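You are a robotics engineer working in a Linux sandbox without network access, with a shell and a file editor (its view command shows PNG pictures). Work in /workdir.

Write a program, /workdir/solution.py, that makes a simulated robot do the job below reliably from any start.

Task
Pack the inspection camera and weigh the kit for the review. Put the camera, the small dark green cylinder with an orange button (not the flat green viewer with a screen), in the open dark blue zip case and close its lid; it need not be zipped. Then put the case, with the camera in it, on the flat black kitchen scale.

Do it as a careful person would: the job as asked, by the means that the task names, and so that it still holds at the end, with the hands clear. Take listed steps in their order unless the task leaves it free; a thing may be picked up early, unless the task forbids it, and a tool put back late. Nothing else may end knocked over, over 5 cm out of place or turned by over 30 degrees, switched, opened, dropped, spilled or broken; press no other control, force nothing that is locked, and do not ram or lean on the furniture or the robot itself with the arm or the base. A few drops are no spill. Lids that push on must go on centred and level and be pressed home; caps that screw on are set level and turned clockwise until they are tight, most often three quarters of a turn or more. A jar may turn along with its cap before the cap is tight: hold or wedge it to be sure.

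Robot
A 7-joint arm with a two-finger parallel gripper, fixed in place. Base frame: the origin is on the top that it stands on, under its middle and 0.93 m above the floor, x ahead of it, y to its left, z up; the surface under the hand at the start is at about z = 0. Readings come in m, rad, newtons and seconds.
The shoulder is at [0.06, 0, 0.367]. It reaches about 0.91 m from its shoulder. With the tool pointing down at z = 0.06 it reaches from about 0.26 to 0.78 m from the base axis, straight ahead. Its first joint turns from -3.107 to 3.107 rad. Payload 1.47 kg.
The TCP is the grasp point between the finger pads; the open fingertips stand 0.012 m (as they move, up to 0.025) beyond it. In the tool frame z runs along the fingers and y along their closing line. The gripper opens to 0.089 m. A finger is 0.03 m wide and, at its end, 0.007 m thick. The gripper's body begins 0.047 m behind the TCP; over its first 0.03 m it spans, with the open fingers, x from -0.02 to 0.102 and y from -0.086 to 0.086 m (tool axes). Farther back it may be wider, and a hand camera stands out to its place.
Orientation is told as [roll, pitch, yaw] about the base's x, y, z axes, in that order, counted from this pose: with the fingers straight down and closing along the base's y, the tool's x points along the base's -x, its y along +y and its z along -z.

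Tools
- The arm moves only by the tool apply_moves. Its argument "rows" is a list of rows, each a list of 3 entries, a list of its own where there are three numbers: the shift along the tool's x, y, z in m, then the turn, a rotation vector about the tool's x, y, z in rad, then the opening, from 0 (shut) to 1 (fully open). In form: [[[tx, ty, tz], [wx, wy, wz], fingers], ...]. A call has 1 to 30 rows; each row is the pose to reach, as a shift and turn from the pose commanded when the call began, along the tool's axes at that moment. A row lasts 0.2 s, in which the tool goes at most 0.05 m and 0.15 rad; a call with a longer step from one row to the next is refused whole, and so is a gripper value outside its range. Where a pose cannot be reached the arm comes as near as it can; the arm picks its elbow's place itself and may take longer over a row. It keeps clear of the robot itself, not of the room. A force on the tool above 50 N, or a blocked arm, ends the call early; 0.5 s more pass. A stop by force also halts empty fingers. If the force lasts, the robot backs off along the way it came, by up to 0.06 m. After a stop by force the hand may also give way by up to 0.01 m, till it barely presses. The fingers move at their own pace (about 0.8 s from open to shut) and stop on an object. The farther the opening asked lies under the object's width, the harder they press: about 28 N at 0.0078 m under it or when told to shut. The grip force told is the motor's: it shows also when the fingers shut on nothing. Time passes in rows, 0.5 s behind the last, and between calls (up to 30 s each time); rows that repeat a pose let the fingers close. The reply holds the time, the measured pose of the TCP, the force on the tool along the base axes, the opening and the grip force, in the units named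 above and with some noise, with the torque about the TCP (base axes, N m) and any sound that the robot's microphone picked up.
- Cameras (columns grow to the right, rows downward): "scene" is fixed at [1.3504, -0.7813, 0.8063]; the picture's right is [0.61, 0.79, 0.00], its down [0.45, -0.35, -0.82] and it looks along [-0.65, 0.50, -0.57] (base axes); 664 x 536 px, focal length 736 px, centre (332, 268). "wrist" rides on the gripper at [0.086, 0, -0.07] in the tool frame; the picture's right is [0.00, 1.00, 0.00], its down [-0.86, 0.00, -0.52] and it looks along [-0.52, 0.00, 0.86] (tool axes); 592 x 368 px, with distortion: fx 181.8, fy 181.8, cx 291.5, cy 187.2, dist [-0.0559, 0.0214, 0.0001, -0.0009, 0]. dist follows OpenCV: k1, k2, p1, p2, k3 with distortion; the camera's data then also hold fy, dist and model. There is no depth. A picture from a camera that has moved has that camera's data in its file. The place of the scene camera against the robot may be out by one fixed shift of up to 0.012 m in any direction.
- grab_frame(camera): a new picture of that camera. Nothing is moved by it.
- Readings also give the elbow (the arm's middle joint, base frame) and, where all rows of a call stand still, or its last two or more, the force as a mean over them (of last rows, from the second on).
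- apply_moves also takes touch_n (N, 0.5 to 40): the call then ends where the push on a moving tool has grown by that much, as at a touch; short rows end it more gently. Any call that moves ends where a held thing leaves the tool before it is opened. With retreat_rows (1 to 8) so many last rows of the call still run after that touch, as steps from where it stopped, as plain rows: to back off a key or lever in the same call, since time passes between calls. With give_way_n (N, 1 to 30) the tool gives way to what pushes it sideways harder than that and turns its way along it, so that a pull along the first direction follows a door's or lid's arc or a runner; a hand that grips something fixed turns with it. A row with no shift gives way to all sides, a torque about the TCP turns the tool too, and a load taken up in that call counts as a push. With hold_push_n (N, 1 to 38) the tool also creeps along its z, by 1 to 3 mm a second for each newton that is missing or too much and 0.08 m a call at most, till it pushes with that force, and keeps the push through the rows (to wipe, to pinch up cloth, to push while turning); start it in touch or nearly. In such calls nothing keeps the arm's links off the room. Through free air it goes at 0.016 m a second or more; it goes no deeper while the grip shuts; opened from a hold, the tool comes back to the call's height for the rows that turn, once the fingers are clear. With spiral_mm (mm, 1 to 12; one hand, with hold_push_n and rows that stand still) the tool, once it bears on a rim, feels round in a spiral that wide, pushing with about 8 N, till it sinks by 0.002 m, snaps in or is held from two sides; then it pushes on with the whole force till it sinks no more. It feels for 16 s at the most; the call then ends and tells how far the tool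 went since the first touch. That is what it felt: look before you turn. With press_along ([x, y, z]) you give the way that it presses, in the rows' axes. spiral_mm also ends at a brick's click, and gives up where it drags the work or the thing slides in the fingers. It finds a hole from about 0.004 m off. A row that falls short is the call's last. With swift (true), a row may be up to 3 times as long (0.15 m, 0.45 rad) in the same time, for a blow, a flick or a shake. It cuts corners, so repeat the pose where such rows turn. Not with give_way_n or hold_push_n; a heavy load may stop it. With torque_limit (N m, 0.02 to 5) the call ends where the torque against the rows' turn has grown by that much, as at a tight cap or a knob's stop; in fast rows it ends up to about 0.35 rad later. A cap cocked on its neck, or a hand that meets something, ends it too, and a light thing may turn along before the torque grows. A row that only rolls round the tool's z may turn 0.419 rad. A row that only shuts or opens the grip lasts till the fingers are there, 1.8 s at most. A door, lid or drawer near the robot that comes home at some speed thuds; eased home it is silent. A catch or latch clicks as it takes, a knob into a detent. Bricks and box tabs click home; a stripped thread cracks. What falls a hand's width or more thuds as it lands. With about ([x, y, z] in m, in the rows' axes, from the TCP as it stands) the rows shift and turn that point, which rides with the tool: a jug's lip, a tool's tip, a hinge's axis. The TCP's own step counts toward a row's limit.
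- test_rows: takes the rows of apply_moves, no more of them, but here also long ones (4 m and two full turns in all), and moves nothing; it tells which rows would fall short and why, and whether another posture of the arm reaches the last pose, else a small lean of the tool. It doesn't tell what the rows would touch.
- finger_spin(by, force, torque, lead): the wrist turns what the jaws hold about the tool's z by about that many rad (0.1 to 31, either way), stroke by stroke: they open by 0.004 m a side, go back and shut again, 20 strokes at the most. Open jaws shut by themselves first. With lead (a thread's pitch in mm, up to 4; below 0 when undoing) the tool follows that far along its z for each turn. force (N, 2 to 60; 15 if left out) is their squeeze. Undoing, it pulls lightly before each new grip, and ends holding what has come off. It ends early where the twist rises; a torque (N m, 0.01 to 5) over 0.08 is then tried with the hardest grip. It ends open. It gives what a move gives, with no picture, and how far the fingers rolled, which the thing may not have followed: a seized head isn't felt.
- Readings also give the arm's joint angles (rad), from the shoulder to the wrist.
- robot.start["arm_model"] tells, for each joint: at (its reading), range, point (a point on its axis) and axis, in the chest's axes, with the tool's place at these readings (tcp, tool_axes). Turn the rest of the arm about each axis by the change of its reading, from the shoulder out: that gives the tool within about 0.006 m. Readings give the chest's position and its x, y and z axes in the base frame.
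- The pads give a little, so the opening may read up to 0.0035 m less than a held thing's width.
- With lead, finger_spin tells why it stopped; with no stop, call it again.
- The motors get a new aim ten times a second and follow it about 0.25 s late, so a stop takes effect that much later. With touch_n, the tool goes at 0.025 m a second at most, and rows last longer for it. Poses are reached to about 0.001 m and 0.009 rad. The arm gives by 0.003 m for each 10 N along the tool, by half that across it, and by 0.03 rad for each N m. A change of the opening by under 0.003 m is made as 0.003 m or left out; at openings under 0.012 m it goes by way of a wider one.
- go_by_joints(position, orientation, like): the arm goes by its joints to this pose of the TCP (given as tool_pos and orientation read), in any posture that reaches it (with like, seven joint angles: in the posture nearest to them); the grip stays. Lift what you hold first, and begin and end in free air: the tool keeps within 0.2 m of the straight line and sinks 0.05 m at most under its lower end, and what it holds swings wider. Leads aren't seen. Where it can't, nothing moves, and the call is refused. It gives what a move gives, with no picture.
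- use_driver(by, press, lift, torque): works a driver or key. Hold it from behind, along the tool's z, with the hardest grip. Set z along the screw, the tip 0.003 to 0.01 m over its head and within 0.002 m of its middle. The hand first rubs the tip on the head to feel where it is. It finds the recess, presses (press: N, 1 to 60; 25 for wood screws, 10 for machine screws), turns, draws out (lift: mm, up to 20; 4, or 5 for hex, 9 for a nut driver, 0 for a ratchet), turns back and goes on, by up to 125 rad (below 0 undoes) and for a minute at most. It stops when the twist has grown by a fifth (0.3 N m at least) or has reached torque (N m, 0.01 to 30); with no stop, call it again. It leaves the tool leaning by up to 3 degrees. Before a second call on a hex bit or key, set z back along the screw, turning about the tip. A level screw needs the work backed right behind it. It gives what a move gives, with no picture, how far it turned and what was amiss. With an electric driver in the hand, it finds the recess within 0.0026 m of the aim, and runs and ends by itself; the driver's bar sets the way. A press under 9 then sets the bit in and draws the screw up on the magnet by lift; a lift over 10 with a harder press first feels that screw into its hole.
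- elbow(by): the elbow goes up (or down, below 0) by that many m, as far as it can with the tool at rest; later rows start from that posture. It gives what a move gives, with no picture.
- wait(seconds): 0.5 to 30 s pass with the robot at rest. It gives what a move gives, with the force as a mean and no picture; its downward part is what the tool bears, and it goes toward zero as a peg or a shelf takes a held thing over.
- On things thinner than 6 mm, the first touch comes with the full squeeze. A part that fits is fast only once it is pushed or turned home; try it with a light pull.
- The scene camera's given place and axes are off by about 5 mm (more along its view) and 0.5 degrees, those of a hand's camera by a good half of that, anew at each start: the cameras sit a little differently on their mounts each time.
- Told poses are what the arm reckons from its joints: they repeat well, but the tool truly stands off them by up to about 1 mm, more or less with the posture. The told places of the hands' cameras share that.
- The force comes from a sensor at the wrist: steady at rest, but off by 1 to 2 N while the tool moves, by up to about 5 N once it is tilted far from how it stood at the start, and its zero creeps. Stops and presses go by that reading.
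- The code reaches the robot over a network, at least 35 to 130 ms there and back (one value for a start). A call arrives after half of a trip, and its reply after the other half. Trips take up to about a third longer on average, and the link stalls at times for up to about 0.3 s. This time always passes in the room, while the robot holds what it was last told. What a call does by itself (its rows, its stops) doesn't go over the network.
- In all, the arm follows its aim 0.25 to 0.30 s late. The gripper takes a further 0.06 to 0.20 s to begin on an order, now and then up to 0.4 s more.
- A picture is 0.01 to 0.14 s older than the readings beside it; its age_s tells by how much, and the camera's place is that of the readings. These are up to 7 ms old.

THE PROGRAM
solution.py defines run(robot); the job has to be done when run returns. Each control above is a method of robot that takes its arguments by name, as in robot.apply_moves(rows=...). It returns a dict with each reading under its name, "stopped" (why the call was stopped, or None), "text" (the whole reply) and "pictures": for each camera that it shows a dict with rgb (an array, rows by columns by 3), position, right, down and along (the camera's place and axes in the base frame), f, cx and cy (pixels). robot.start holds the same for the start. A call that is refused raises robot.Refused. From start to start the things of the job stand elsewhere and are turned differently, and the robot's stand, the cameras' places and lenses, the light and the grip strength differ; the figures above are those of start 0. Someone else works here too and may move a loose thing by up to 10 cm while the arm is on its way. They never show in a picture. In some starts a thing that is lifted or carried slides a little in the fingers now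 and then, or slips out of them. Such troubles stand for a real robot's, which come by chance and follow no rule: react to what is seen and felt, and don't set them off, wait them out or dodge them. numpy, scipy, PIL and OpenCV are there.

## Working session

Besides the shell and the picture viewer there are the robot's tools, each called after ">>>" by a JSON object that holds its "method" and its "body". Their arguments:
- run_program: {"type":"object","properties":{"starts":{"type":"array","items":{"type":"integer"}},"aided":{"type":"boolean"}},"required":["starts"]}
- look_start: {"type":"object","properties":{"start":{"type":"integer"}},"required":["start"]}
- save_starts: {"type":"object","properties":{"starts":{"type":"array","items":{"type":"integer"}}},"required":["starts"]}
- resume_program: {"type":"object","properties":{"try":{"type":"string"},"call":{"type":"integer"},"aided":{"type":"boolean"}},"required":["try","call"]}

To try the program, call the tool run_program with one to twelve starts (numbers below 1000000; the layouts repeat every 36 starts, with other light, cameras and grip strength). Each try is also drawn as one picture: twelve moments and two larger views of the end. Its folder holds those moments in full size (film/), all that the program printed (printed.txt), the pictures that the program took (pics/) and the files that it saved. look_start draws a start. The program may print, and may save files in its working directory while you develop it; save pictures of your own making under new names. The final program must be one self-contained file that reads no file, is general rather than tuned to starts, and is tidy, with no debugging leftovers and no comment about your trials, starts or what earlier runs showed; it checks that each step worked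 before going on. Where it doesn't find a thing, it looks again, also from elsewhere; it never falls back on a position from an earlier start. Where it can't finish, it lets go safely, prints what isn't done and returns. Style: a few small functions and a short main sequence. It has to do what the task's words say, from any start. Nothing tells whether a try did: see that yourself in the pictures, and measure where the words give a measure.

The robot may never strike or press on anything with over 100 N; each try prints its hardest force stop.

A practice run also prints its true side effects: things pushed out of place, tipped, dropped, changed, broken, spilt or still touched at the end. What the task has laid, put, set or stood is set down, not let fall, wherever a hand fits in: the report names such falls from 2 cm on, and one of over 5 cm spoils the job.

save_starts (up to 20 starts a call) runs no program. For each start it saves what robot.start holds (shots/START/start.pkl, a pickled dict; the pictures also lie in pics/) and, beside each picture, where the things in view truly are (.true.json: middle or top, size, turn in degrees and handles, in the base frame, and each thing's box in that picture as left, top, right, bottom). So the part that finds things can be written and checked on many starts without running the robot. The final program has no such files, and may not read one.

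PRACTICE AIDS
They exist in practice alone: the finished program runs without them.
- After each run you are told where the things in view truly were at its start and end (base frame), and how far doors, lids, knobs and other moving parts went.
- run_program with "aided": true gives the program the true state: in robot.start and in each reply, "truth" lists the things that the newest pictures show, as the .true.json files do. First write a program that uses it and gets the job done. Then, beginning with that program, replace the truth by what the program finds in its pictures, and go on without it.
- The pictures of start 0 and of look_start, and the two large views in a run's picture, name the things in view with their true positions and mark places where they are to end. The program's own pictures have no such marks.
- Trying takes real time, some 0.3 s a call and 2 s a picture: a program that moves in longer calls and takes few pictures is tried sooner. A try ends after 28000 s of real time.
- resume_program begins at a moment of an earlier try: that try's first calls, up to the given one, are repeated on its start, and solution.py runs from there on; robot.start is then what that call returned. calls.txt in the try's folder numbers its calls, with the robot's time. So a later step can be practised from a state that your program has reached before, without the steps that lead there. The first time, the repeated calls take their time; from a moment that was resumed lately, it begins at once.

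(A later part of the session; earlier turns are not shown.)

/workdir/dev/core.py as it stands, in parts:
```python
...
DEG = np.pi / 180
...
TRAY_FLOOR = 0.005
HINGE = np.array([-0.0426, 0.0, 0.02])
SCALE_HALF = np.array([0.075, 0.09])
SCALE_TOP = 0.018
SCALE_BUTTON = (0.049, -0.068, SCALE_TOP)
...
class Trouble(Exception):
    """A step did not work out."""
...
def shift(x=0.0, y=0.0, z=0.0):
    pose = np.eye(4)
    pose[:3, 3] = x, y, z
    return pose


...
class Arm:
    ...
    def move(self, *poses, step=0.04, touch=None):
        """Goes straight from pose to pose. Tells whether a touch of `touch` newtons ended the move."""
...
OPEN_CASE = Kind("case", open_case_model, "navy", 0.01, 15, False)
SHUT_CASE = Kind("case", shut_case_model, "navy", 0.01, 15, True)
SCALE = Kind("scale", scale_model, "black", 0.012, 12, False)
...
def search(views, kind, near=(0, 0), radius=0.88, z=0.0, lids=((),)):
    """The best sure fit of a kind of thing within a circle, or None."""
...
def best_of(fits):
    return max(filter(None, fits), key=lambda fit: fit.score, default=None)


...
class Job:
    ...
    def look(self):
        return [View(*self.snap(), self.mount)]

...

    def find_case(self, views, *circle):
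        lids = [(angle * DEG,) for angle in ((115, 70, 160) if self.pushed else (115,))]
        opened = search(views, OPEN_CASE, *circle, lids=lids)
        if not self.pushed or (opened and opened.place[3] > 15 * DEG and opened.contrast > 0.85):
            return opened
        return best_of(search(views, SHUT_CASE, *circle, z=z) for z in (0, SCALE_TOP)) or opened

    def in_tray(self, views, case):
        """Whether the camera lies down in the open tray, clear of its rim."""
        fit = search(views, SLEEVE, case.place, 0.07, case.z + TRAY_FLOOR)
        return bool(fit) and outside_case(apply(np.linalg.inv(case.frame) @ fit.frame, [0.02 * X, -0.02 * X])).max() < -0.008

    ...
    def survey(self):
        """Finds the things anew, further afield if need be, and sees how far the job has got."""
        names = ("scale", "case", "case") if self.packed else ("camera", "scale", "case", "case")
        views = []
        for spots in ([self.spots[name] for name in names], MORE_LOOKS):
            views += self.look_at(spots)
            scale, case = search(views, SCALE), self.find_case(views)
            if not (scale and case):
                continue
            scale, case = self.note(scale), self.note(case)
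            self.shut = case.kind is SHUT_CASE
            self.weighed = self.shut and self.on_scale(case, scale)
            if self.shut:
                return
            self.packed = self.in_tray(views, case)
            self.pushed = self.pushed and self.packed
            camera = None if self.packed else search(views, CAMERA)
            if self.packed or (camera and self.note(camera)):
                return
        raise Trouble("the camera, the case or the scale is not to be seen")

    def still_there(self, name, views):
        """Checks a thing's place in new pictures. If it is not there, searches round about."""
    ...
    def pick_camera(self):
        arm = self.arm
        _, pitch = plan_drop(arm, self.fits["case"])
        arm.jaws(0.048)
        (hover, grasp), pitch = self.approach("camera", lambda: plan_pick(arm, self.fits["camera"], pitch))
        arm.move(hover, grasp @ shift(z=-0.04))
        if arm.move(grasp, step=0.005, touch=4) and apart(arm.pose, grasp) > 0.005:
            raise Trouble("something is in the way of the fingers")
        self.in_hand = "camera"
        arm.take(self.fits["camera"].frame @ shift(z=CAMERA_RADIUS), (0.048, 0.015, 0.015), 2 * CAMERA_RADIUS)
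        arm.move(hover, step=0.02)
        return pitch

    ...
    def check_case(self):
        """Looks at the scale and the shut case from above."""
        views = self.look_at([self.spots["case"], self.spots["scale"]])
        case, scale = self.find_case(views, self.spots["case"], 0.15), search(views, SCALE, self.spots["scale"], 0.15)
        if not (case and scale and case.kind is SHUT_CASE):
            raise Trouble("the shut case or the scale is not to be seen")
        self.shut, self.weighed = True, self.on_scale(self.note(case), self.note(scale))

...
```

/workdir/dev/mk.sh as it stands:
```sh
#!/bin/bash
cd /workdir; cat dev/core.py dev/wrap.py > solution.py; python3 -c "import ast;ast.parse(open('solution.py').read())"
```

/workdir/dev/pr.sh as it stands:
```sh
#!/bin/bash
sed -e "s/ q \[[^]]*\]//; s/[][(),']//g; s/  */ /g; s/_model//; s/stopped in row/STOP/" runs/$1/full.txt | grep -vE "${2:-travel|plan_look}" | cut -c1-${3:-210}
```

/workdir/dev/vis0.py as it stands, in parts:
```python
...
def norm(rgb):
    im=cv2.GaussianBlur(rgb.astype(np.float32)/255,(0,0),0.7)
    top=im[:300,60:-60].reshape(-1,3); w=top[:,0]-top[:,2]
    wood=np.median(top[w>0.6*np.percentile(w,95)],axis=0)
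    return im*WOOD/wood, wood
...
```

>>> {"method": "run_program", "body": {"starts": [72,73,74,75,76,77], "aided": true}}

```text
start 72: the program ran to its end; ended at 182 s after 108 calls; force stops 0; side effects: none; picture: runs/009_start72/film.png
truly, at the start (base frame, m): inspection camera middle [0.395, 0.058, 0.013], turned -37.0 degrees; zip case middle [0.77, -0.068, 0.01], turned -40.0 degrees; zip case lid middle [0.713, -0.021, 0.052], turned to 115.0 degrees (shut 0.0, open 178.0); kitchen scale middle [0.649, -0.428, 0.009], turned 28.0 degrees; cradle plug middle [0.474, -0.219, 0.011], turned 135.0 degrees; power bank middle [0.527, -0.272, 0.011], turned 135.0 degrees; quick start card middle [0.516, -0.474, 0.0], turned -45.0 degrees; small white plug middle [0.517, -0.486, 0.004], turned -5.0 degrees; white charging lead middle [0.565, -0.456, 0.015]; big white plug middle [0.53, -0.495, 0.004], turned -45.0 degrees; cradle lead middle [0.483, -0.146, 0.003]; charging cradle middle [0.58, -0.177, 0.014], turned -45.0 degrees; viewer still button middle [0.315, -0.061, 0.019], slid to -0.0 (shut 0.0, open 0.002); viewer power button middle [0.335, -0.041, 0.019], slid to -0.0 (shut 0.0, open 0.002); camera viewer middle [0.29, -0.014, 0.009], turned -50.0 degrees
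truly, at the end (base frame, m): zip case middle [0.667, -0.418, 0.028], turned -62.0 degrees; zip case lid middle [0.667, -0.418, 0.052], turned to 0.4 degrees (shut 0.0, open 178.0); kitchen scale middle [0.649, -0.428, 0.009], turned 28.0 degrees; power bank middle [0.527, -0.272, 0.011], turned 135.0 degrees; charging cradle middle [0.58, -0.177, 0.014], turned -45.0 degrees; cradle plug middle [0.474, -0.219, 0.011], turned 135.0 degrees; white charging lead middle [0.565, -0.456, 0.015]; case zip middle [0.641, -0.487, 0.036], slid to 0.0 (shut 0.104, open 0.0); cradle lead middle [0.483, -0.146, 0.003]; quick start card middle [0.516, -0.474, 0.0], turned -45.0 degrees; small white plug middle [0.517, -0.486, 0.004], turned -8.0 degrees; big white plug middle [0.53, -0.495, 0.004], turned -49.0 degrees; kitchen scale tare button middle [0.724, -0.465, 0.019], slid to -0.0 (shut 0.0, open 0.002); camera box dust flap middle [0.845, -0.34, 0.092], turned to 88.8 degrees (shut 0.0, open 140.0); camera box inner flap middle [0.826, -0.327, 0.047], turned to 93.0 degrees (shut 0.0, open 150.0); camera box end flap middle [0.843, -0.365, 0.048], turned to 90.0 degrees (shut 0.0, open 160.0)
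truly, parts that move: zip case lid turns from 0 (shut) to 178 (open) degrees: 115 at the start, -0 to 115 on the way, 0.4 at the end; viewer still button slides from 0 (shut) to 2 (open) mm: -0 at the start, -0 to -0 on the way, -0 at the end; viewer power button slides from 0 (shut) to 2 (open) mm: -0 at the start, -0 to -0 on the way, -0 at the end; camera light button slides from 0 (shut) to 2 (open) mm: -0 at the start, -0 to -0 on the way, -0 at the end; camera power button slides from 0 (shut) to 2 (open) mm: -0 at the start, -0 to -0 on the way, -0 at the end; stick tip section slides from 0 (shut) to 218 (open) mm: 0 at the start, 0 to 0 on the way, 0 at the end; stick first section slides from 0 (shut) to 218 (open) mm: 0 at the start, 0 to 0 on the way, 0 at the end; stick second section slides from 0 (shut) to 218 (open) mm: 0 at the start, 0 to 0 on the way, 0 at the end
Trouble: the thing slipped out of the fingers.
The camera is in the shut case, and the case is on the scale.

start 73: the program ran to its end; ended at 187 s after 106 calls; force stops 0; side effects: none; picture: runs/009_start73/film.png
truly, at the start (base frame, m): inspection camera middle [0.395, 0.058, 0.013], turned -37.0 degrees; zip case middle [0.77, -0.068, 0.01], turned -40.0 degrees; zip case lid middle [0.713, -0.021, 0.052], turned to 115.0 degrees (shut 0.0, open 178.0); kitchen scale middle [0.685, -0.388, 0.009], turned -71.0 degrees; hook tip middle [0.262, 0.17, 0.03], turned -76.0 degrees; magnet tip middle [0.219, 0.191, 0.027], turned -72.0 degrees; mirror tip middle [0.198, 0.233, 0.022], turned -67.0 degrees; clear packing tray middle [0.297, 0.315, 0.007], turned -28.0 degrees; long carton middle [0.287, 0.381, 0.015], turned 151.0 degrees; steel parts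 dish middle [0.173, 0.081, 0.014], turned -45.0 degrees; camera viewer middle [0.29, -0.014, 0.009], turned -50.0 degrees; viewer power button middle [0.335, -0.041, 0.019], slid to -0.0 (shut 0.0, open 0.002); viewer still button middle [0.315, -0.062, 0.019], slid to -0.0 (shut 0.0, open 0.002); stick tip section middle [0.565, 0.215, 0.01], slid to 0.0 (shut 0.0, open 0.218); telescopic stick middle [0.589, 0.181, 0.01], turned 147.0 degrees; long carton flap middle [0.127, 0.468, 0.034], turned to 104.9 degrees (shut 0.0, open 150.0)
truly, at the end (base frame, m): zip case lid middle [0.685, -0.39, 0.051], turned to 0.0 degrees (shut 0.0, open 178.0); kitchen scale middle [0.685, -0.388, 0.009], turned -71.0 degrees; case zip middle [0.615, -0.37, 0.036], slid to 0.0 (shut 0.104, open 0.0); white charging lead middle [0.564, -0.452, 0.002]; kitchen scale tare button middle [0.636, -0.456, 0.019], slid to -0.0 (shut 0.0, open 0.002); quick start card middle [0.516, -0.474, 0.0], turned -45.0 degrees; small white plug middle [0.517, -0.486, 0.004], turned -118.0 degrees; big white plug middle [0.529, -0.495, 0.004], turned -130.0 degrees; power bank middle [0.527, -0.272, 0.011], turned 135.0 degrees; cradle plug middle [0.474, -0.219, 0.011], turned 135.0 degrees; charging cradle middle [0.58, -0.177, 0.014], turned -45.0 degrees; cradle lead middle [0.483, -0.146, 0.003]; camera box dust flap middle [0.845, -0.34, 0.092], turned to 88.8 degrees (shut 0.0, open 140.0); camera box inner flap middle [0.826, -0.327, 0.047], turned to 93.0 degrees (shut 0.0, open 150.0); recorder power button middle [0.803, -0.532, 0.039], slid to -0.0 (shut 0.0, open 0.002); camera box end flap middle [0.843, -0.365, 0.048], turned to 90.0 degrees (shut 0.0, open 160.0)
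truly, parts that move: zip case lid turns from 0 (shut) to 178 (open) degrees: 115 at the start, -0 to 115 on the way, 0 at the end; viewer power button slides from 0 (shut) to 2 (open) mm: -0 at the start, -0 to -0 on the way, -0 at the end; viewer still button slides from 0 (shut) to 2 (open) mm: -0 at the start, -0 to -0 on the way, -0 at the end; stick tip section slides from 0 (shut) to 218 (open) mm: 0 at the start, 0 to 0 on the way, 0 at the end; long carton flap turns from 0 (shut) to 150 (open) degrees: 104.9 at the start, 104.9 to 104.9 on the way, 104.9 at the end; camera power button slides from 0 (shut) to 2 (open) mm: -0 at the start, -0 to -0 on the way, -0 at the end; camera light button slides from 0 (shut) to 2 (open) mm: -0 at the start, -0 to -0 on the way, -0 at the end; kitchen scale tare button slides from 0 (shut) to 2 (open) mm: -0 at the start, -0 to -0 on the way, -0 at the end
Trouble: the fingers did not get hold of the thing.
The camera is in the shut case, and the case is on the scale.

start 74: the program ran to its end; ended at 181 s after 106 calls; force stops 0; side effects: none; picture: runs/009_start74/film.png
truly, at the start (base frame, m): inspection camera middle [0.36, 0.093, 0.013], turned -37.0 degrees; zip case middle [0.734, -0.033, 0.01], turned -40.0 degrees; zip case lid middle [0.678, 0.014, 0.052], turned to 115.0 degrees (shut 0.0, open 178.0); kitchen scale middle [0.666, -0.333, 0.009], turned 58.0 degrees; camera light button middle [0.36, 0.093, 0.026], slid to -0.0 (shut 0.0, open 0.002); camera power button middle [0.346, 0.104, 0.026], slid to -0.0 (shut 0.0, open 0.002); telescopic stick middle [0.553, 0.216, 0.01], turned 147.0 degrees; stick tip section middle [0.53, 0.251, 0.01], slid to 0.0 (shut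 0.0, open 0.218); wrist cord middle [0.59, 0.052, 0.002]; viewer power button middle [0.3, -0.006, 0.019], slid to -0.0 (shut 0.0, open 0.002); lid pocket cord middle [0.652, -0.024, 0.054]; lid pocket cord middle [0.66, -0.014, 0.054]; lid pocket cord middle [0.668, -0.004, 0.054]; lid pocket cord middle [0.678, 0.008, 0.054]; viewer still button middle [0.279, -0.026, 0.019], slid to -0.0 (shut 0.0, open 0.002); camera viewer middle [0.255, 0.021, 0.009], turned -50.0 degrees
truly, at the end (base frame, m): zip case middle [0.665, -0.335, 0.028], turned -31.0 degrees; zip case lid middle [0.665, -0.335, 0.051], turned to 0.0 degrees (shut 0.0, open 178.0); kitchen scale middle [0.666, -0.333, 0.009], turned 58.0 degrees; charging cradle middle [0.544, -0.141, 0.014], turned -45.0 degrees; power bank middle [0.492, -0.237, 0.011], turned 135.0 degrees; cradle plug middle [0.438, -0.183, 0.011], turned 135.0 degrees; camera box dust flap middle [0.81, -0.304, 0.092], turned to 88.8 degrees (shut 0.0, open 140.0); camera box inner flap middle [0.79, -0.291, 0.047], turned to 93.0 degrees (shut 0.0, open 150.0); cradle lead middle [0.448, -0.11, 0.003]; user guide leaflet middle [0.767, -0.167, 0.001], its own corners [[0.681, -0.177, 0.0], [0.691, -0.188, 0.001], [0.795, -0.094, 0.001], [0.785, -0.083, 0.0]], 57% lying open; kitchen scale tare button middle [0.75, -0.327, 0.019], slid to -0.0 (shut 0.0, open 0.002); case zip middle [0.679, -0.407, 0.036], slid to 0.0 (shut 0.104, open 0.0); camera box end flap middle [0.807, -0.329, 0.048], turned to 90.0 degrees (shut 0.0, open 160.0); white charging lead middle [0.529, -0.416, 0.002]; quick start card middle [0.481, -0.438, 0.0], turned -45.0 degrees; wrist cord middle [0.59, 0.052, 0.002]
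truly, parts that move: zip case lid turns from 0 (shut) to 178 (open) degrees: 115 at the start, -0 to 115 on the way, 0 at the end; camera light button slides from 0 (shut) to 2 (open) mm: -0 at the start, -0 to -0 on the way, -0 at the end; camera power button slides from 0 (shut) to 2 (open) mm: -0 at the start, -0 to -0 on the way, -0 at the end; stick tip section slides from 0 (shut) to 218 (open) mm: 0 at the start, 0 to 0 on the way, 0 at the end; viewer power button slides from 0 (shut) to 2 (open) mm: -0 at the start, -0 to -0 on the way, -0 at the end; viewer still button slides from 0 (shut) to 2 (open) mm: -0 at the start, -0 to -0 on the way, -0 at the end; stick first section slides from 0 (shut) to 218 (open) mm: 0 at the start, 0 to 0 on the way, 0 at the end; stick second section slides from 0 (shut) to 218 (open) mm: 0 at the start, 0 to 0 on the way, 0 at the end
Trouble: the fingers did not get hold of the thing.
The camera is in the shut case, and the case is on the scale.

start 75: the program ran to its end; ended at 154 s after 93 calls; force stops 0; side effects: none; picture: runs/009_start75/film.png
truly, at the start (base frame, m): inspection camera middle [0.36, 0.093, 0.013], turned -37.0 degrees; zip case middle [0.734, -0.033, 0.01], turned -40.0 degrees; zip case lid middle [0.678, 0.014, 0.052], turned to 115.0 degrees (shut 0.0, open 178.0); kitchen scale middle [0.639, -0.357, 0.009], turned 142.0 degrees; camera light button middle [0.36, 0.093, 0.026], slid to -0.0 (shut 0.0, open 0.002); camera power button middle [0.346, 0.104, 0.026], slid to -0.0 (shut 0.0, open 0.002); telescopic stick middle [0.553, 0.216, 0.01], turned 147.0 degrees; stick tip section middle [0.53, 0.251, 0.01], slid to 0.0 (shut 0.0, open 0.218); wrist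 cord middle [0.59, 0.052, 0.002]; viewer power button middle [0.3, -0.006, 0.019], slid to -0.0 (shut 0.0, open 0.002); lid pocket cord middle [0.652, -0.024, 0.054]; lid pocket cord middle [0.66, -0.014, 0.054]; lid pocket cord middle [0.668, -0.004, 0.054]; lid pocket cord middle [0.678, 0.008, 0.054]; viewer still button middle [0.279, -0.026, 0.019], slid to -0.0 (shut 0.0, open 0.002); camera viewer middle [0.255, 0.021, 0.009], turned -50.0 degrees
truly, at the end (base frame, m): zip case middle [0.64, -0.358, 0.028], turned -113.0 degrees; zip case lid middle [0.64, -0.358, 0.051], turned to -0.0 degrees (shut 0.0, open 178.0); kitchen scale middle [0.639, -0.357, 0.009], turned 142.0 degrees; power bank middle [0.492, -0.237, 0.011], turned 135.0 degrees; case zip middle [0.57, -0.381, 0.036], slid to 0.0 (shut 0.104, open 0.0); kitchen scale tare button middle [0.642, -0.273, 0.019], slid to -0.0 (shut 0.0, open 0.002); charging cradle middle [0.544, -0.141, 0.014], turned -45.0 degrees; cradle plug middle [0.438, -0.183, 0.011], turned 135.0 degrees; white charging lead middle [0.531, -0.419, 0.003]; quick start card middle [0.481, -0.438, 0.0], turned -45.0 degrees; cradle lead middle [0.448, -0.11, 0.003]; small white plug middle [0.481, -0.451, 0.004], turned 157.0 degrees; big white plug middle [0.494, -0.459, 0.004], turned -134.0 degrees; camera box dust flap middle [0.81, -0.304, 0.092], turned to 88.8 degrees (shut 0.0, open 140.0); camera box inner flap middle [0.79, -0.291, 0.047], turned to 93.0 degrees (shut 0.0, open 150.0); camera box end flap middle [0.807, -0.329, 0.048], turned to 90.0 degrees (shut 0.0, open 160.0)
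truly, parts that move: zip case lid turns from 0 (shut) to 178 (open) degrees: 115 at the start, -0 to 115.1 on the way, -0 at the end; camera light button slides from 0 (shut) to 2 (open) mm: -0 at the start, -0 to -0 on the way, -0 at the end; camera power button slides from 0 (shut) to 2 (open) mm: -0 at the start, -0 to -0 on the way, -0 at the end; stick tip section slides from 0 (shut) to 218 (open) mm: 0 at the start, 0 to 0 on the way, 0 at the end; viewer power button slides from 0 (shut) to 2 (open) mm: -0 at the start, -0 to -0 on the way, -0 at the end; viewer still button slides from 0 (shut) to 2 (open) mm: -0 at the start, -0 to -0 on the way, -0 at the end; kitchen scale tare button slides from 0 (shut) to 2 (open) mm: -0 at the start, -0 to -0 on the way, -0 at the end; camera box dust flap turns from 0 (shut) to 140 (open) degrees: 88.8 at the start, 88.8 to 88.8 on the way, 88.8 at the end
Trouble: the shut case or the scale is not to be seen.
The camera is in the shut case, and the case is on the scale.

start 76: the program ran to its end; ended at 143 s after 77 calls; force stops 0; side effects: none; picture: runs/009_start76/film.png
truly, at the start (base frame, m): inspection camera middle [0.395, 0.058, 0.013], turned -37.0 degrees; zip case middle [0.77, -0.068, 0.01], turned -40.0 degrees; zip case lid middle [0.713, -0.021, 0.052], turned to 115.0 degrees (shut 0.0, open 178.0); kitchen scale middle [0.684, -0.413, 0.009], turned -162.0 degrees; stick tip section middle [0.565, 0.215, 0.01], slid to 0.0 (shut 0.0, open 0.218); clear packing tray middle [0.297, 0.315, 0.007], turned -28.0 degrees; long carton middle [0.287, 0.381, 0.015], turned 151.0 degrees; telescopic stick middle [0.588, 0.181, 0.01], turned 147.0 degrees; camera power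 button middle [0.382, 0.068, 0.026], slid to -0.0 (shut 0.0, open 0.002); camera light button middle [0.395, 0.058, 0.026], slid to -0.0 (shut 0.0, open 0.002); hook tip middle [0.262, 0.17, 0.03], turned -76.0 degrees; magnet tip middle [0.219, 0.191, 0.027], turned -72.0 degrees; mirror tip middle [0.198, 0.233, 0.022], turned -67.0 degrees; wrist cord middle [0.625, 0.017, 0.002]; viewer power button middle [0.335, -0.041, 0.019], slid to -0.0 (shut 0.0, open 0.002); camera viewer middle [0.29, -0.014, 0.009], turned -50.0 degrees
truly, at the end (base frame, m): zip case middle [0.686, -0.415, 0.028], turned -72.0 degrees; zip case lid middle [0.686, -0.415, 0.051], turned to 0.0 degrees (shut 0.0, open 178.0); kitchen scale middle [0.684, -0.413, 0.009], turned -162.0 degrees; kitchen scale tare button middle [0.617, -0.363, 0.019], slid to -0.0 (shut 0.0, open 0.002); power bank middle [0.527, -0.272, 0.011], turned 135.0 degrees; charging cradle middle [0.58, -0.177, 0.014], turned -45.0 degrees; cradle plug middle [0.474, -0.219, 0.011], turned 135.0 degrees; case zip middle [0.648, -0.478, 0.036], slid to 0.0 (shut 0.104, open 0.0); white charging lead middle [0.564, -0.451, 0.002]; camera box dust flap middle [0.845, -0.34, 0.092], turned to 88.8 degrees (shut 0.0, open 140.0); camera box inner flap middle [0.826, -0.327, 0.047], turned to 93.0 degrees (shut 0.0, open 150.0); cradle lead middle [0.483, -0.146, 0.003]; quick start card middle [0.516, -0.474, 0.0], turned -45.0 degrees; camera box end flap middle [0.843, -0.365, 0.048], turned to 90.0 degrees (shut 0.0, open 160.0); user guide leaflet middle [0.802, -0.203, 0.001], its own corners [[0.716, -0.213, 0.0], [0.726, -0.223, 0.001], [0.83, -0.129, 0.001], [0.82, -0.119, 0.0]], 57% lying open; small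 white plug middle [0.517, -0.486, 0.004], turned -117.0 degrees
truly, parts that move: zip case lid turns from 0 (shut) to 178 (open) degrees: 115 at the start, -0 to 115.1 on the way, 0 at the end; stick tip section slides from 0 (shut) to 218 (open) mm: 0 at the start, 0 to 0 on the way, 0 at the end; camera power button slides from 0 (shut) to 2 (open) mm: -0 at the start, -0 to -0 on the way, -0 at the end; camera light button slides from 0 (shut) to 2 (open) mm: -0 at the start, -0 to -0 on the way, -0 at the end; viewer power button slides from 0 (shut) to 2 (open) mm: -0 at the start, -0 to -0 on the way, -0 at the end; viewer still button slides from 0 (shut) to 2 (open) mm: -0 at the start, -0 to -0 on the way, -0 at the end; kitchen scale tare button slides from 0 (shut) to 2 (open) mm: -0 at the start, -0 to -0 on the way, -0 at the end; case zip slides from 104 (shut) to 0 (open) mm: 0 at the start, 0 to 0 on the way, 0 at the end
The camera is in the shut case, and the case is on the scale.

start 77: the program ran to its end; ended at 145 s after 77 calls; force stops 0; side effects: none; picture: runs/009_start77/film.png
truly, at the start (base frame, m): inspection camera middle [0.395, 0.058, 0.013], turned -37.0 degrees; zip case middle [0.77, -0.068, 0.01], turned -40.0 degrees; zip case lid middle [0.713, -0.021, 0.052], turned to 115.0 degrees (shut 0.0, open 178.0); kitchen scale middle [0.674, -0.429, 0.009], turned -103.0 degrees; cradle lead middle [0.483, -0.146, 0.003]; viewer power button middle [0.335, -0.041, 0.019], slid to -0.0 (shut 0.0, open 0.002); camera light button middle [0.395, 0.058, 0.026], slid to -0.0 (shut 0.0, open 0.002); viewer still button middle [0.315, -0.061, 0.019], slid to -0.0 (shut 0.0, open 0.002); camera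 power button middle [0.382, 0.068, 0.026], slid to -0.0 (shut 0.0, open 0.002); cradle plug middle [0.474, -0.219, 0.011], turned 135.0 degrees; charging cradle middle [0.58, -0.177, 0.014], turned -45.0 degrees; lid pocket cord middle [0.687, -0.059, 0.054]; camera viewer middle [0.29, -0.014, 0.009], turned -50.0 degrees; lid pocket cord middle [0.695, -0.049, 0.054]; wrist cord middle [0.625, 0.017, 0.002]; lid pocket cord middle [0.704, -0.039, 0.054]
truly, at the end (base frame, m): zip case middle [0.672, -0.441, 0.028], turned -178.0 degrees; zip case lid middle [0.672, -0.441, 0.051], turned to 0.1 degrees (shut 0.0, open 178.0); kitchen scale middle [0.674, -0.429, 0.009], turned -103.0 degrees; case zip middle [0.621, -0.388, 0.036], slid to 0.0 (shut 0.104, open 0.0); kitchen scale tare button middle [0.596, -0.461, 0.019], slid to -0.0 (shut 0.0, open 0.002); white charging lead middle [0.563, -0.45, 0.004]; quick start card middle [0.516, -0.474, 0.0], turned -45.0 degrees; small white plug middle [0.517, -0.486, 0.004], turned -129.0 degrees; big white plug middle [0.53, -0.495, 0.004], turned -112.0 degrees; power bank middle [0.527, -0.272, 0.011], turned 135.0 degrees; cradle plug middle [0.474, -0.219, 0.011], turned 135.0 degrees; charging cradle middle [0.58, -0.177, 0.014], turned -45.0 degrees; recorder power button middle [0.803, -0.531, 0.039], slid to -0.0 (shut 0.0, open 0.002); camera box dust flap middle [0.845, -0.34, 0.092], turned to 88.8 degrees (shut 0.0, open 140.0); cradle lead middle [0.483, -0.146, 0.003]; camera box inner flap middle [0.826, -0.327, 0.047], turned to 93.0 degrees (shut 0.0, open 150.0)
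truly, parts that move: zip case lid turns from 0 (shut) to 178 (open) degrees: 115 at the start, -0 to 115.9 on the way, 0.1 at the end; viewer power button slides from 0 (shut) to 2 (open) mm: -0 at the start, -0 to -0 on the way, -0 at the end; camera light button slides from 0 (shut) to 2 (open) mm: -0 at the start, -0 to -0 on the way, -0 at the end; viewer still button slides from 0 (shut) to 2 (open) mm: -0 at the start, -0 to -0 on the way, -0 at the end; camera power button slides from 0 (shut) to 2 (open) mm: -0 at the start, -0 to -0 on the way, -0 at the end; stick tip section slides from 0 (shut) to 218 (open) mm: 0 at the start, 0 to 0 on the way, 0 at the end; stick first section slides from 0 (shut) to 218 (open) mm: 0 at the start, 0 to 0 on the way, 0 at the end; stick second section slides from 0 (shut) to 218 (open) mm: 0 at the start, 0 to 0 on the way, 0 at the end
The camera is in the shut case, and the case is on the scale.
```

```bash
cd /workdir; for s in 72 73 74; do echo == $s; bash dev/pr.sh 009_start$s | grep -B7 -A3 "^Trouble" | cut -c1-200; done; echo == 75;  bash dev/pr.sh 009_start75 | grep -B9 -A12 "^Trouble" | cut -c1-200
```

```text
== 72
 FIT camera 0.3912 0.0595 142.7 z0.0 c=0.91 col=1.00 seen=1.00
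 NOTE camera 0.3912 0.0595 142.7 z0.0 c=0.91 col=1.00 seen=1.00
41.6 pack/pick_camera/move 0.399 0.0536 0.0704 0. 0.17 -0.65 F 0.3 0.2 -0.1 open 0.0477 
43.9 pack/pick_camera/move 0.3935 0.0581 0.0307 0. 0.17 -0.65 F -0.3 -0.2 -0.2 open 0.0477 
45.1 pack/pick_camera/take/jaws 0.3934 0.0581 0.0307 0. 0.17 -0.65 F 0.0 0.0 -0.2 open 0.0261 
46.6 pack/pick_camera/move 0.405 0.0489 0.1095 0. 0.18 -0.66 F 0.2 0.3 -0.3 open 0.0261 
 PLAN plan_drop cost 8.68 best 8.68 tilt 10 10
Trouble: the thing slipped out of the fingers.
50.3 recover/back_off/let_go/jaws 0.4662 0.0153 0.1344 -0.01 0.16 -1.12 F 0.0 0.2 -0.1 open 0.0141 
51.7 recover/back_off/let_go/move 0.4692 0.0097 0.1738 -0.01 0.16 -1.12 F 0.3 0.3 -0.4 open 0.0141 
52.4 recover/back_off/let_go/move 0.4712 0.0058 0.2039 -0. 0.15 -1.12 F -0.2 0.0 -0.6 open 0.0141 
== 73
 PIC 4 pack/pick_camera/approach camera 0.395 0.058 0.013 -37.0 p case 0.77 -0.068 0.01 -40.0 se lid 0.713 -0.021 0.052 115.0 scale 0.685 -0.388 0.009 -71.0
 FIT camera 0.3916 0.06 143.1 z0.0 c=0.91 col=1.00 seen=1.00
 NOTE camera 0.3916 0.06 143.1 z0.0 c=0.91 col=1.00 seen=1.00
40.5 pack/pick_camera/move 0.4002 0.0534 0.0704 -0. 0.18 -0.65 F -0.1 0.0 0.1 open 0.0487 
42.9 pack/pick_camera/move 0.3945 0.058 0.0304 0. 0.17 -0.64 F -0.2 -0.1 0.0 open 0.0487 
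44.3 pack/pick_camera/take/jaws 0.3944 0.0584 0.0303 0. 0.18 -0.64 F -0.1 0.0 0.0 open 0.0 
45.5 pack/pick_camera/take/jaws 0.3943 0.0584 0.0303 0. 0.18 -0.64 F -0.2 -0.1 0.0 open 0.0199 
Trouble: the fingers did not get hold of the thing.
46.7 recover/back_off/let_go/jaws 0.3943 0.0584 0.0303 0. 0.18 -0.64 F -0.1 -0.1 0.1 open 0.0339 
48.2 recover/back_off/let_go/move 0.3991 0.0539 0.0696 0. 0.18 -0.64 F -0.1 0.0 0.0 open 0.0339 
49.0 recover/back_off/let_go/move 0.4032 0.0509 0.0995 0. 0.18 -0.64 F -0.3 -0.2 0.1 open 0.0339 
== 74
 PIC 4 pack/pick_camera/approach camera 0.36 0.093 0.013 -37.0 p case 0.734 -0.033 0.01 -40.0 se lid 0.678 0.014 0.052 115.0 scale 0.666 -0.333 0.009 58.0
 FIT camera 0.3562 0.0958 143.4 z0.0 c=0.90 col=1.00 seen=1.00
 NOTE camera 0.3562 0.0958 143.4 z0.0 c=0.90 col=1.00 seen=1.00
40.7 pack/pick_camera/move 0.3729 0.0837 0.0673 0. 0.35 -0.64 F 0.2 -0.2 0.1 open 0.0479 
43.1 pack/pick_camera/move 0.3612 0.0916 0.0302 -0. 0.35 -0.64 F 0.2 -0.1 -0.1 open 0.0479 
44.5 pack/pick_camera/take/jaws 0.3612 0.0916 0.0302 -0. 0.35 -0.64 F 0.1 -0.2 -0.1 open 0.0 
45.7 pack/pick_camera/take/jaws 0.3611 0.0916 0.0302 -0. 0.35 -0.64 F 0.1 -0.1 0.0 open 0.0201 
Trouble: the fingers did not get hold of the thing.
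46.7 recover/back_off/let_go/jaws 0.3611 0.0916 0.0301 -0. 0.35 -0.64 F 0.0 -0.2 -0.1 open 0.034 
48.1 recover/back_off/let_go/move 0.372 0.084 0.0677 -0. 0.35 -0.64 F -0.1 -0.1 0.0 open 0.034 
48.9 recover/back_off/let_go/move 0.3802 0.0771 0.0961 -0. 0.35 -0.64 F 0.2 -0.1 -0.1 open 0.034 
== 75
117.7 weigh/lower/move 0.6319 -0.3554 0.0433 -0. 0.52 2.74 F -0.2 -1.2 1.3 open 0.0829 STOP 11: TOUCH; the commanded pose now lies on the rows lin 
118.7 weigh/let_go/jaws 0.6312 -0.355 0.0431 0.01 0.52 2.74 F 0.1 -0.9 1.0 open 0.0889 
120.0 weigh/let_go/move 0.6135 -0.3464 0.0781 0.01 0.52 2.74 F 0.1 -1.0 0.9 open 0.0889 
120.9 weigh/let_go/move 0.5999 -0.3408 0.1045 0.01 0.52 2.74 F 0.2 -1.1 1.0 open 0.0889 
121.7 check_case/look_at/jaws 0.6 -0.3405 0.104 0.01 0.52 2.74 F 0.1 -0.9 1.1 open 0.0889 
 PIC 12 check_case/look_at camera 0.623 -0.356 0.034 123.0 p case 0.64 -0.358 0.028 -113.0 se lid 0.64 -0.358 0.051 -0.0 scale 0.639 -0.357 0.009 142.0
 PIC 13 check_case/look_at camera 0.623 -0.356 0.034 123.0 p case 0.64 -0.358 0.028 -113.0 se lid 0.64 -0.358 0.051 -0.0 scale 0.639 -0.357 0.009 142.0
 SEARCH open_case open_case 0.6419 -0.351 66.5 27.6 z0.0 c=0.86 col=0.96 seen=1.05 | next open_case 0.6103 -0.3952 232.3 69.7 z0.0 c=0.73 col=0.81 seen=1.09 3.2s
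 SEARCH scale scale 0.6389 -0.3578 142.3 z0.0 c=0.83 col=0.72 seen=2.00 | next 0.3s
Trouble: the shut case or the scale is not to be seen.
135.8 recover/back_off/let_go/jaws 0.5553 -0.4054 0.222 0. 0.26 -2.62 F 0.1 -0.3 0.6 open 0.0889 
137.2 recover/back_off/let_go/move 0.5462 -0.4105 0.2609 0. 0.26 -2.62 F 0.0 -0.2 0.5 open 0.0889 
138.8 recover/back_off/let_go/move 0.5399 -0.4136 0.2891 0. 0.26 -2.62 F 0.0 -0.3 0.7 open 0.0889 
140.3 survey/look_at/jaws 0.5395 -0.4149 0.2903 0. 0.26 -2.62 F 0.1 -0.2 0.6 open 0.0889 
 PIC 14 survey/look_at camera 0.623 -0.356 0.034 123.0 p case 0.64 -0.358 0.028 -113.0 se lid 0.64 -0.358 0.051 -0.0 scale 0.639 -0.357 0.009 142.0
 PIC 15 survey/look_at camera 0.623 -0.356 0.034 123.0 p case 0.64 -0.358 0.028 -113.0 se lid 0.64 -0.358 0.051 -0.0 scale 0.639 -0.357 0.009 142.0
 PIC 16 survey/look_at camera 0.623 -0.356 0.034 123.0 p case 0.64 -0.358 0.028 -113.0 se lid 0.64 -0.358 0.051 -0.0 scale 0.639 -0.357 0.009 142.0
 SEARCH scale scale 0.6389 -0.3578 141.7 z0.0 c=0.84 col=0.71 seen=2.94 | next 0.5s
 SEARCH open_case open_case 0.6088 -0.3942 233.3 74.2 z0.0 c=0.70 col=0.76 seen=1.86 | next open_case 0.6295 -0.3708 248.2 62.9 z0.0 c=0.60 col=0.95 seen=1.68 4.5s
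 SEARCH shut_case None | next shut_case 0.6484 -0.367 68.4 z0 c=0.48 col=0.96 seen=3.00 0.4s
 SEARCH shut_case shut_case 0.6377 -0.3586 68.4 z0.018 c=0.84 col=0.96 seen=3.00 | next shut_case 0.6017 -0.3506 143.1 z0.018 c=0.51 col=0.59 seen=3.00 0.3s
 NOTE scale 0.6389 -0.3578 141.7 z0.0 c=0.84 col=0.71 seen=2.94
```

View /workdir/runs/009_start72/film.png

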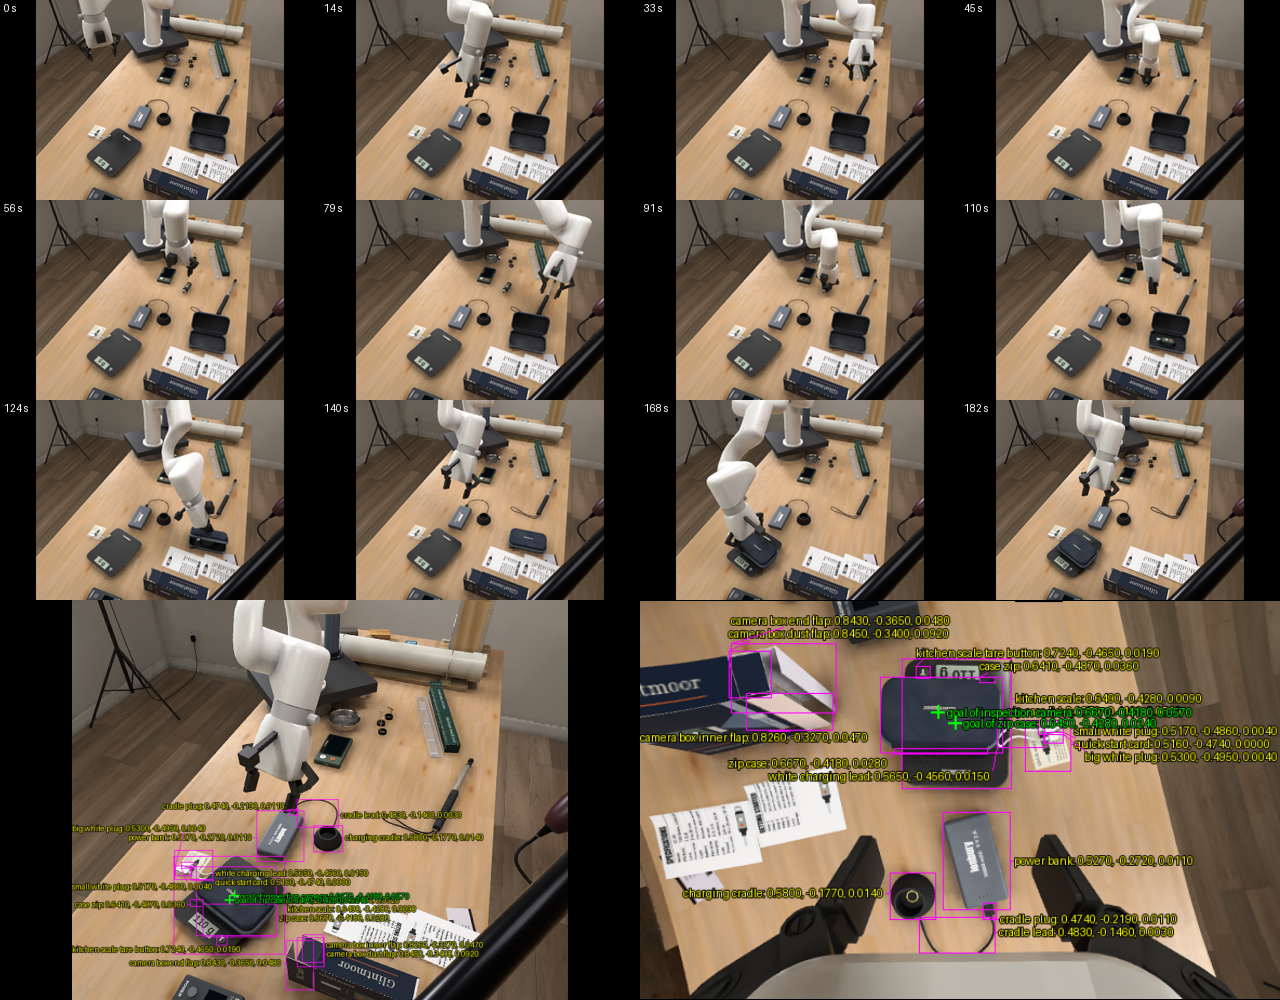

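```bash
cd /workdir; for s in 73 74; do grep -E "PIC (4|5) " runs/009_start$s/full.txt | cut -c1-110; done; cd dev; python3 - <<'E'
s=open('core.py').read()
def rep(a,b,n=1):
    global s
    assert s.count(a)==n,(a,s.count(a)); s=s.replace(a,b)
a=s.index('    def find_case(self'); b=s.index('    def in_tray(self')
s=s[:a]+'''    def find_case(self, views, scale, *circle):
        """The case: open or, once the lid has been pushed, shut, on the table or on the scale."""
        if not self.pushed:
            return search(views, OPEN_CASE, *circle, lids=[(LID_OPEN,)])
        shut = best_of([search(views, SHUT_CASE, *circle), search(views, SHUT_CASE, scale.place, 0.08, SCALE_TOP)])
        if shut and shut.z > 0:
            return shut
        opened = search(views, OPEN_CASE, *circle, lids=[(LID_OPEN,), (LID_OPEN / 2,)])
        ajar = opened and opened.place[3] > 15 * DEG and opened.contrast > 0.85
        return opened if ajar else shut

'''+s[b:]
rep('''HINGE = np.array([-0.0426, 0.0, 0.02])
''','''HINGE = np.array([-0.0426, 0.0, 0.02])
LID_OPEN = 115 * DEG
''')
rep('''            scale, case = search(views, SCALE), self.find_case(views)
            if not (scale and case):
''','''            scale = search(views, SCALE)
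            case = scale and self.find_case(views, scale)
            if not case:
''')
rep('''        case, scale = self.find_case(views, self.spots["case"], 0.15), search(views, SCALE, self.spots["scale"], 0.15)
        if not (case and scale and case.kind is SHUT_CASE):
''','''        scale = search(views, SCALE, self.spots["scale"], 0.15)
        case = scale and self.find_case(views, scale, self.spots["case"], 0.15)
        if not case or case.kind is not SHUT_CASE:
''')
rep('''        arm.move(hover, grasp @ shift(z=-0.04))
''','''        arm.move(hover, grasp @ shift(z=-0.035))
        if not self.still_there("camera", self.look()):
            raise Trouble("the camera has moved")
''')
open('core.py','w').write(s)
E
bash mk.sh
cat > sm.py <<'E'
import sys,re,glob,numpy as np
for run in sys.argv[1:]:
  for d in sorted(glob.glob(f'/workdir/runs/{run}*')):
    T=open(d+'/full.txt').read().replace('np.float64','').split('\n')
    c={}; nx={}
    for l in T:
        m=re.match(r'\s+(NOTE|FIT) (\w+) .*c=([\d.-]+) col=([\d.]+) seen=([\d.]+)',l)
        if m: c.setdefault(m[2],[]).append((float(m[3]),float(m[4]),float(m[5])))
        m=re.match(r'\s+SEARCH sleeve_model sleeve .*?c=([\d.-]+) col=([\d.]+) seen=([\d.]+)',l)
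        if m: c.setdefault('sleeve',[]).append((float(m[1]),float(m[2]),float(m[3])))
        m=re.match(r'\s+SEARCH (\w+)_model .*next .*c=([\d.-]+) col=([\d.]+)',l)
        if m: nx.setdefault(m[1],[]).append((float(m[2])*float(m[3])))
    pl=[re.sub(r'\s+PLAN plan_(\w+) cost (\S+) best \S+ tilt (\d+) (.*)',r'\1:\2/\3',l) for l in T if 'PLAN' in l and 'plan_look' not in l]
    F=max(np.linalg.norm(eval(re.search(r' F (\[.*?\])',l)[1])) for l in T if ' F [' in l)
    print(d[14:],' '.join(f"{k[:5]}:{min(x[0] for x in v):.2f}/{min(x[1] for x in v):.2f}/{min(x[2] for x in v):.2f}(n{max(nx.get(k,[0])):.2f})" for k,v in c.items()),'|',' '.join(dict.fromkeys(pl)),f'F{F:.0f}')
E
python3 sm.py 009
```

```text
  PIC 4 pack/pick_camera/approach [('camera', [0.395, 0.058, 0.013], -37.0), ('p case', [0.77, -0.068, 0.01], 
  PIC 5 survey/look_at [('camera', [0.428, -0.029, 0.013], -96.0), ('p case', [0.77, -0.068, 0.01], -40.0), ('
  PIC 4 pack/pick_camera/approach [('camera', [0.36, 0.093, 0.013], -37.0), ('p case', [0.734, -0.033, 0.01], 
  PIC 5 survey/look_at [('camera', [0.406, 0.061, 0.013], -35.0), ('p case', [0.734, -0.033, 0.01], -40.0), ('
009_start72 scale:0.81/0.76/2.00(n0.00) open_:0.69/0.62/0.38(n0.61) camer:0.79/1.00/1.00(n0.49) sleev:0.80/1.00/1.00(n0.00) shut_:0.80/0.95/1.00(n0.55) | drop:9.68/10 pick:-0.05/10 drop:8.68/10 pick:-0.04/10 push:4.33/30 carry:7.47/20 F2
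009_start73 scale:0.83/0.81/1.54(n0.30) open_:0.69/0.74/0.38(n0.57) camer:0.69/1.00/1.00(n0.70) sleev:0.80/1.00/1.00(n0.00) shut_:0.84/0.95/1.00(n0.51) | drop:9.68/10 pick:-0.05/10 drop:8.68/10 push:4.18/30 carry:7.22/20 F2
009_start74 scale:0.82/0.72/1.08(n0.35) open_:0.81/0.45/0.42(n0.59) camer:0.84/0.94/1.00(n0.43) sleev:0.77/1.00/1.00(n0.00) shut_:0.86/0.92/1.00(n0.55) | drop:3.20/20 pick:-0.08/20 pick:-0.10/20 drop:1.20/20 push:1.04/15 carry:3.04/0 F2
009_start75 scale:0.84/0.71/1.00(n0.35) open_:0.78/0.46/0.42(n0.59) camer:0.87/1.00/1.00(n0.33) sleev:0.80/1.00/1.00(n0.00) shut_:0.84/0.95/1.00(n0.46) | drop:3.20/20 pick:-0.08/20 drop:1.20/20 push:1.09/15 carry:3.65/30 F2
009_start76 scale:0.83/0.84/1.52(n0.00) open_:0.73/0.73/0.39(n0.66) camer:0.88/1.00/1.00(n0.37) sleev:0.80/1.00/1.00(n0.00) shut_:0.80/0.95/1.00(n0.53) | drop:9.68/10 pick:-0.05/10 drop:8.68/10 push:4.55/30 carry:6.57/20 F1
009_start77 scale:0.82/0.88/1.81(n0.00) open_:0.71/0.54/0.38(n0.56) camer:0.88/1.00/1.00(n0.47) sleev:0.78/1.00/1.00(n0.00) shut_:0.86/0.95/1.00(n0.53) | drop:9.68/10 pick:-0.05/10 drop:8.68/10 push:4.47/30 carry:7.82/20 F2
```

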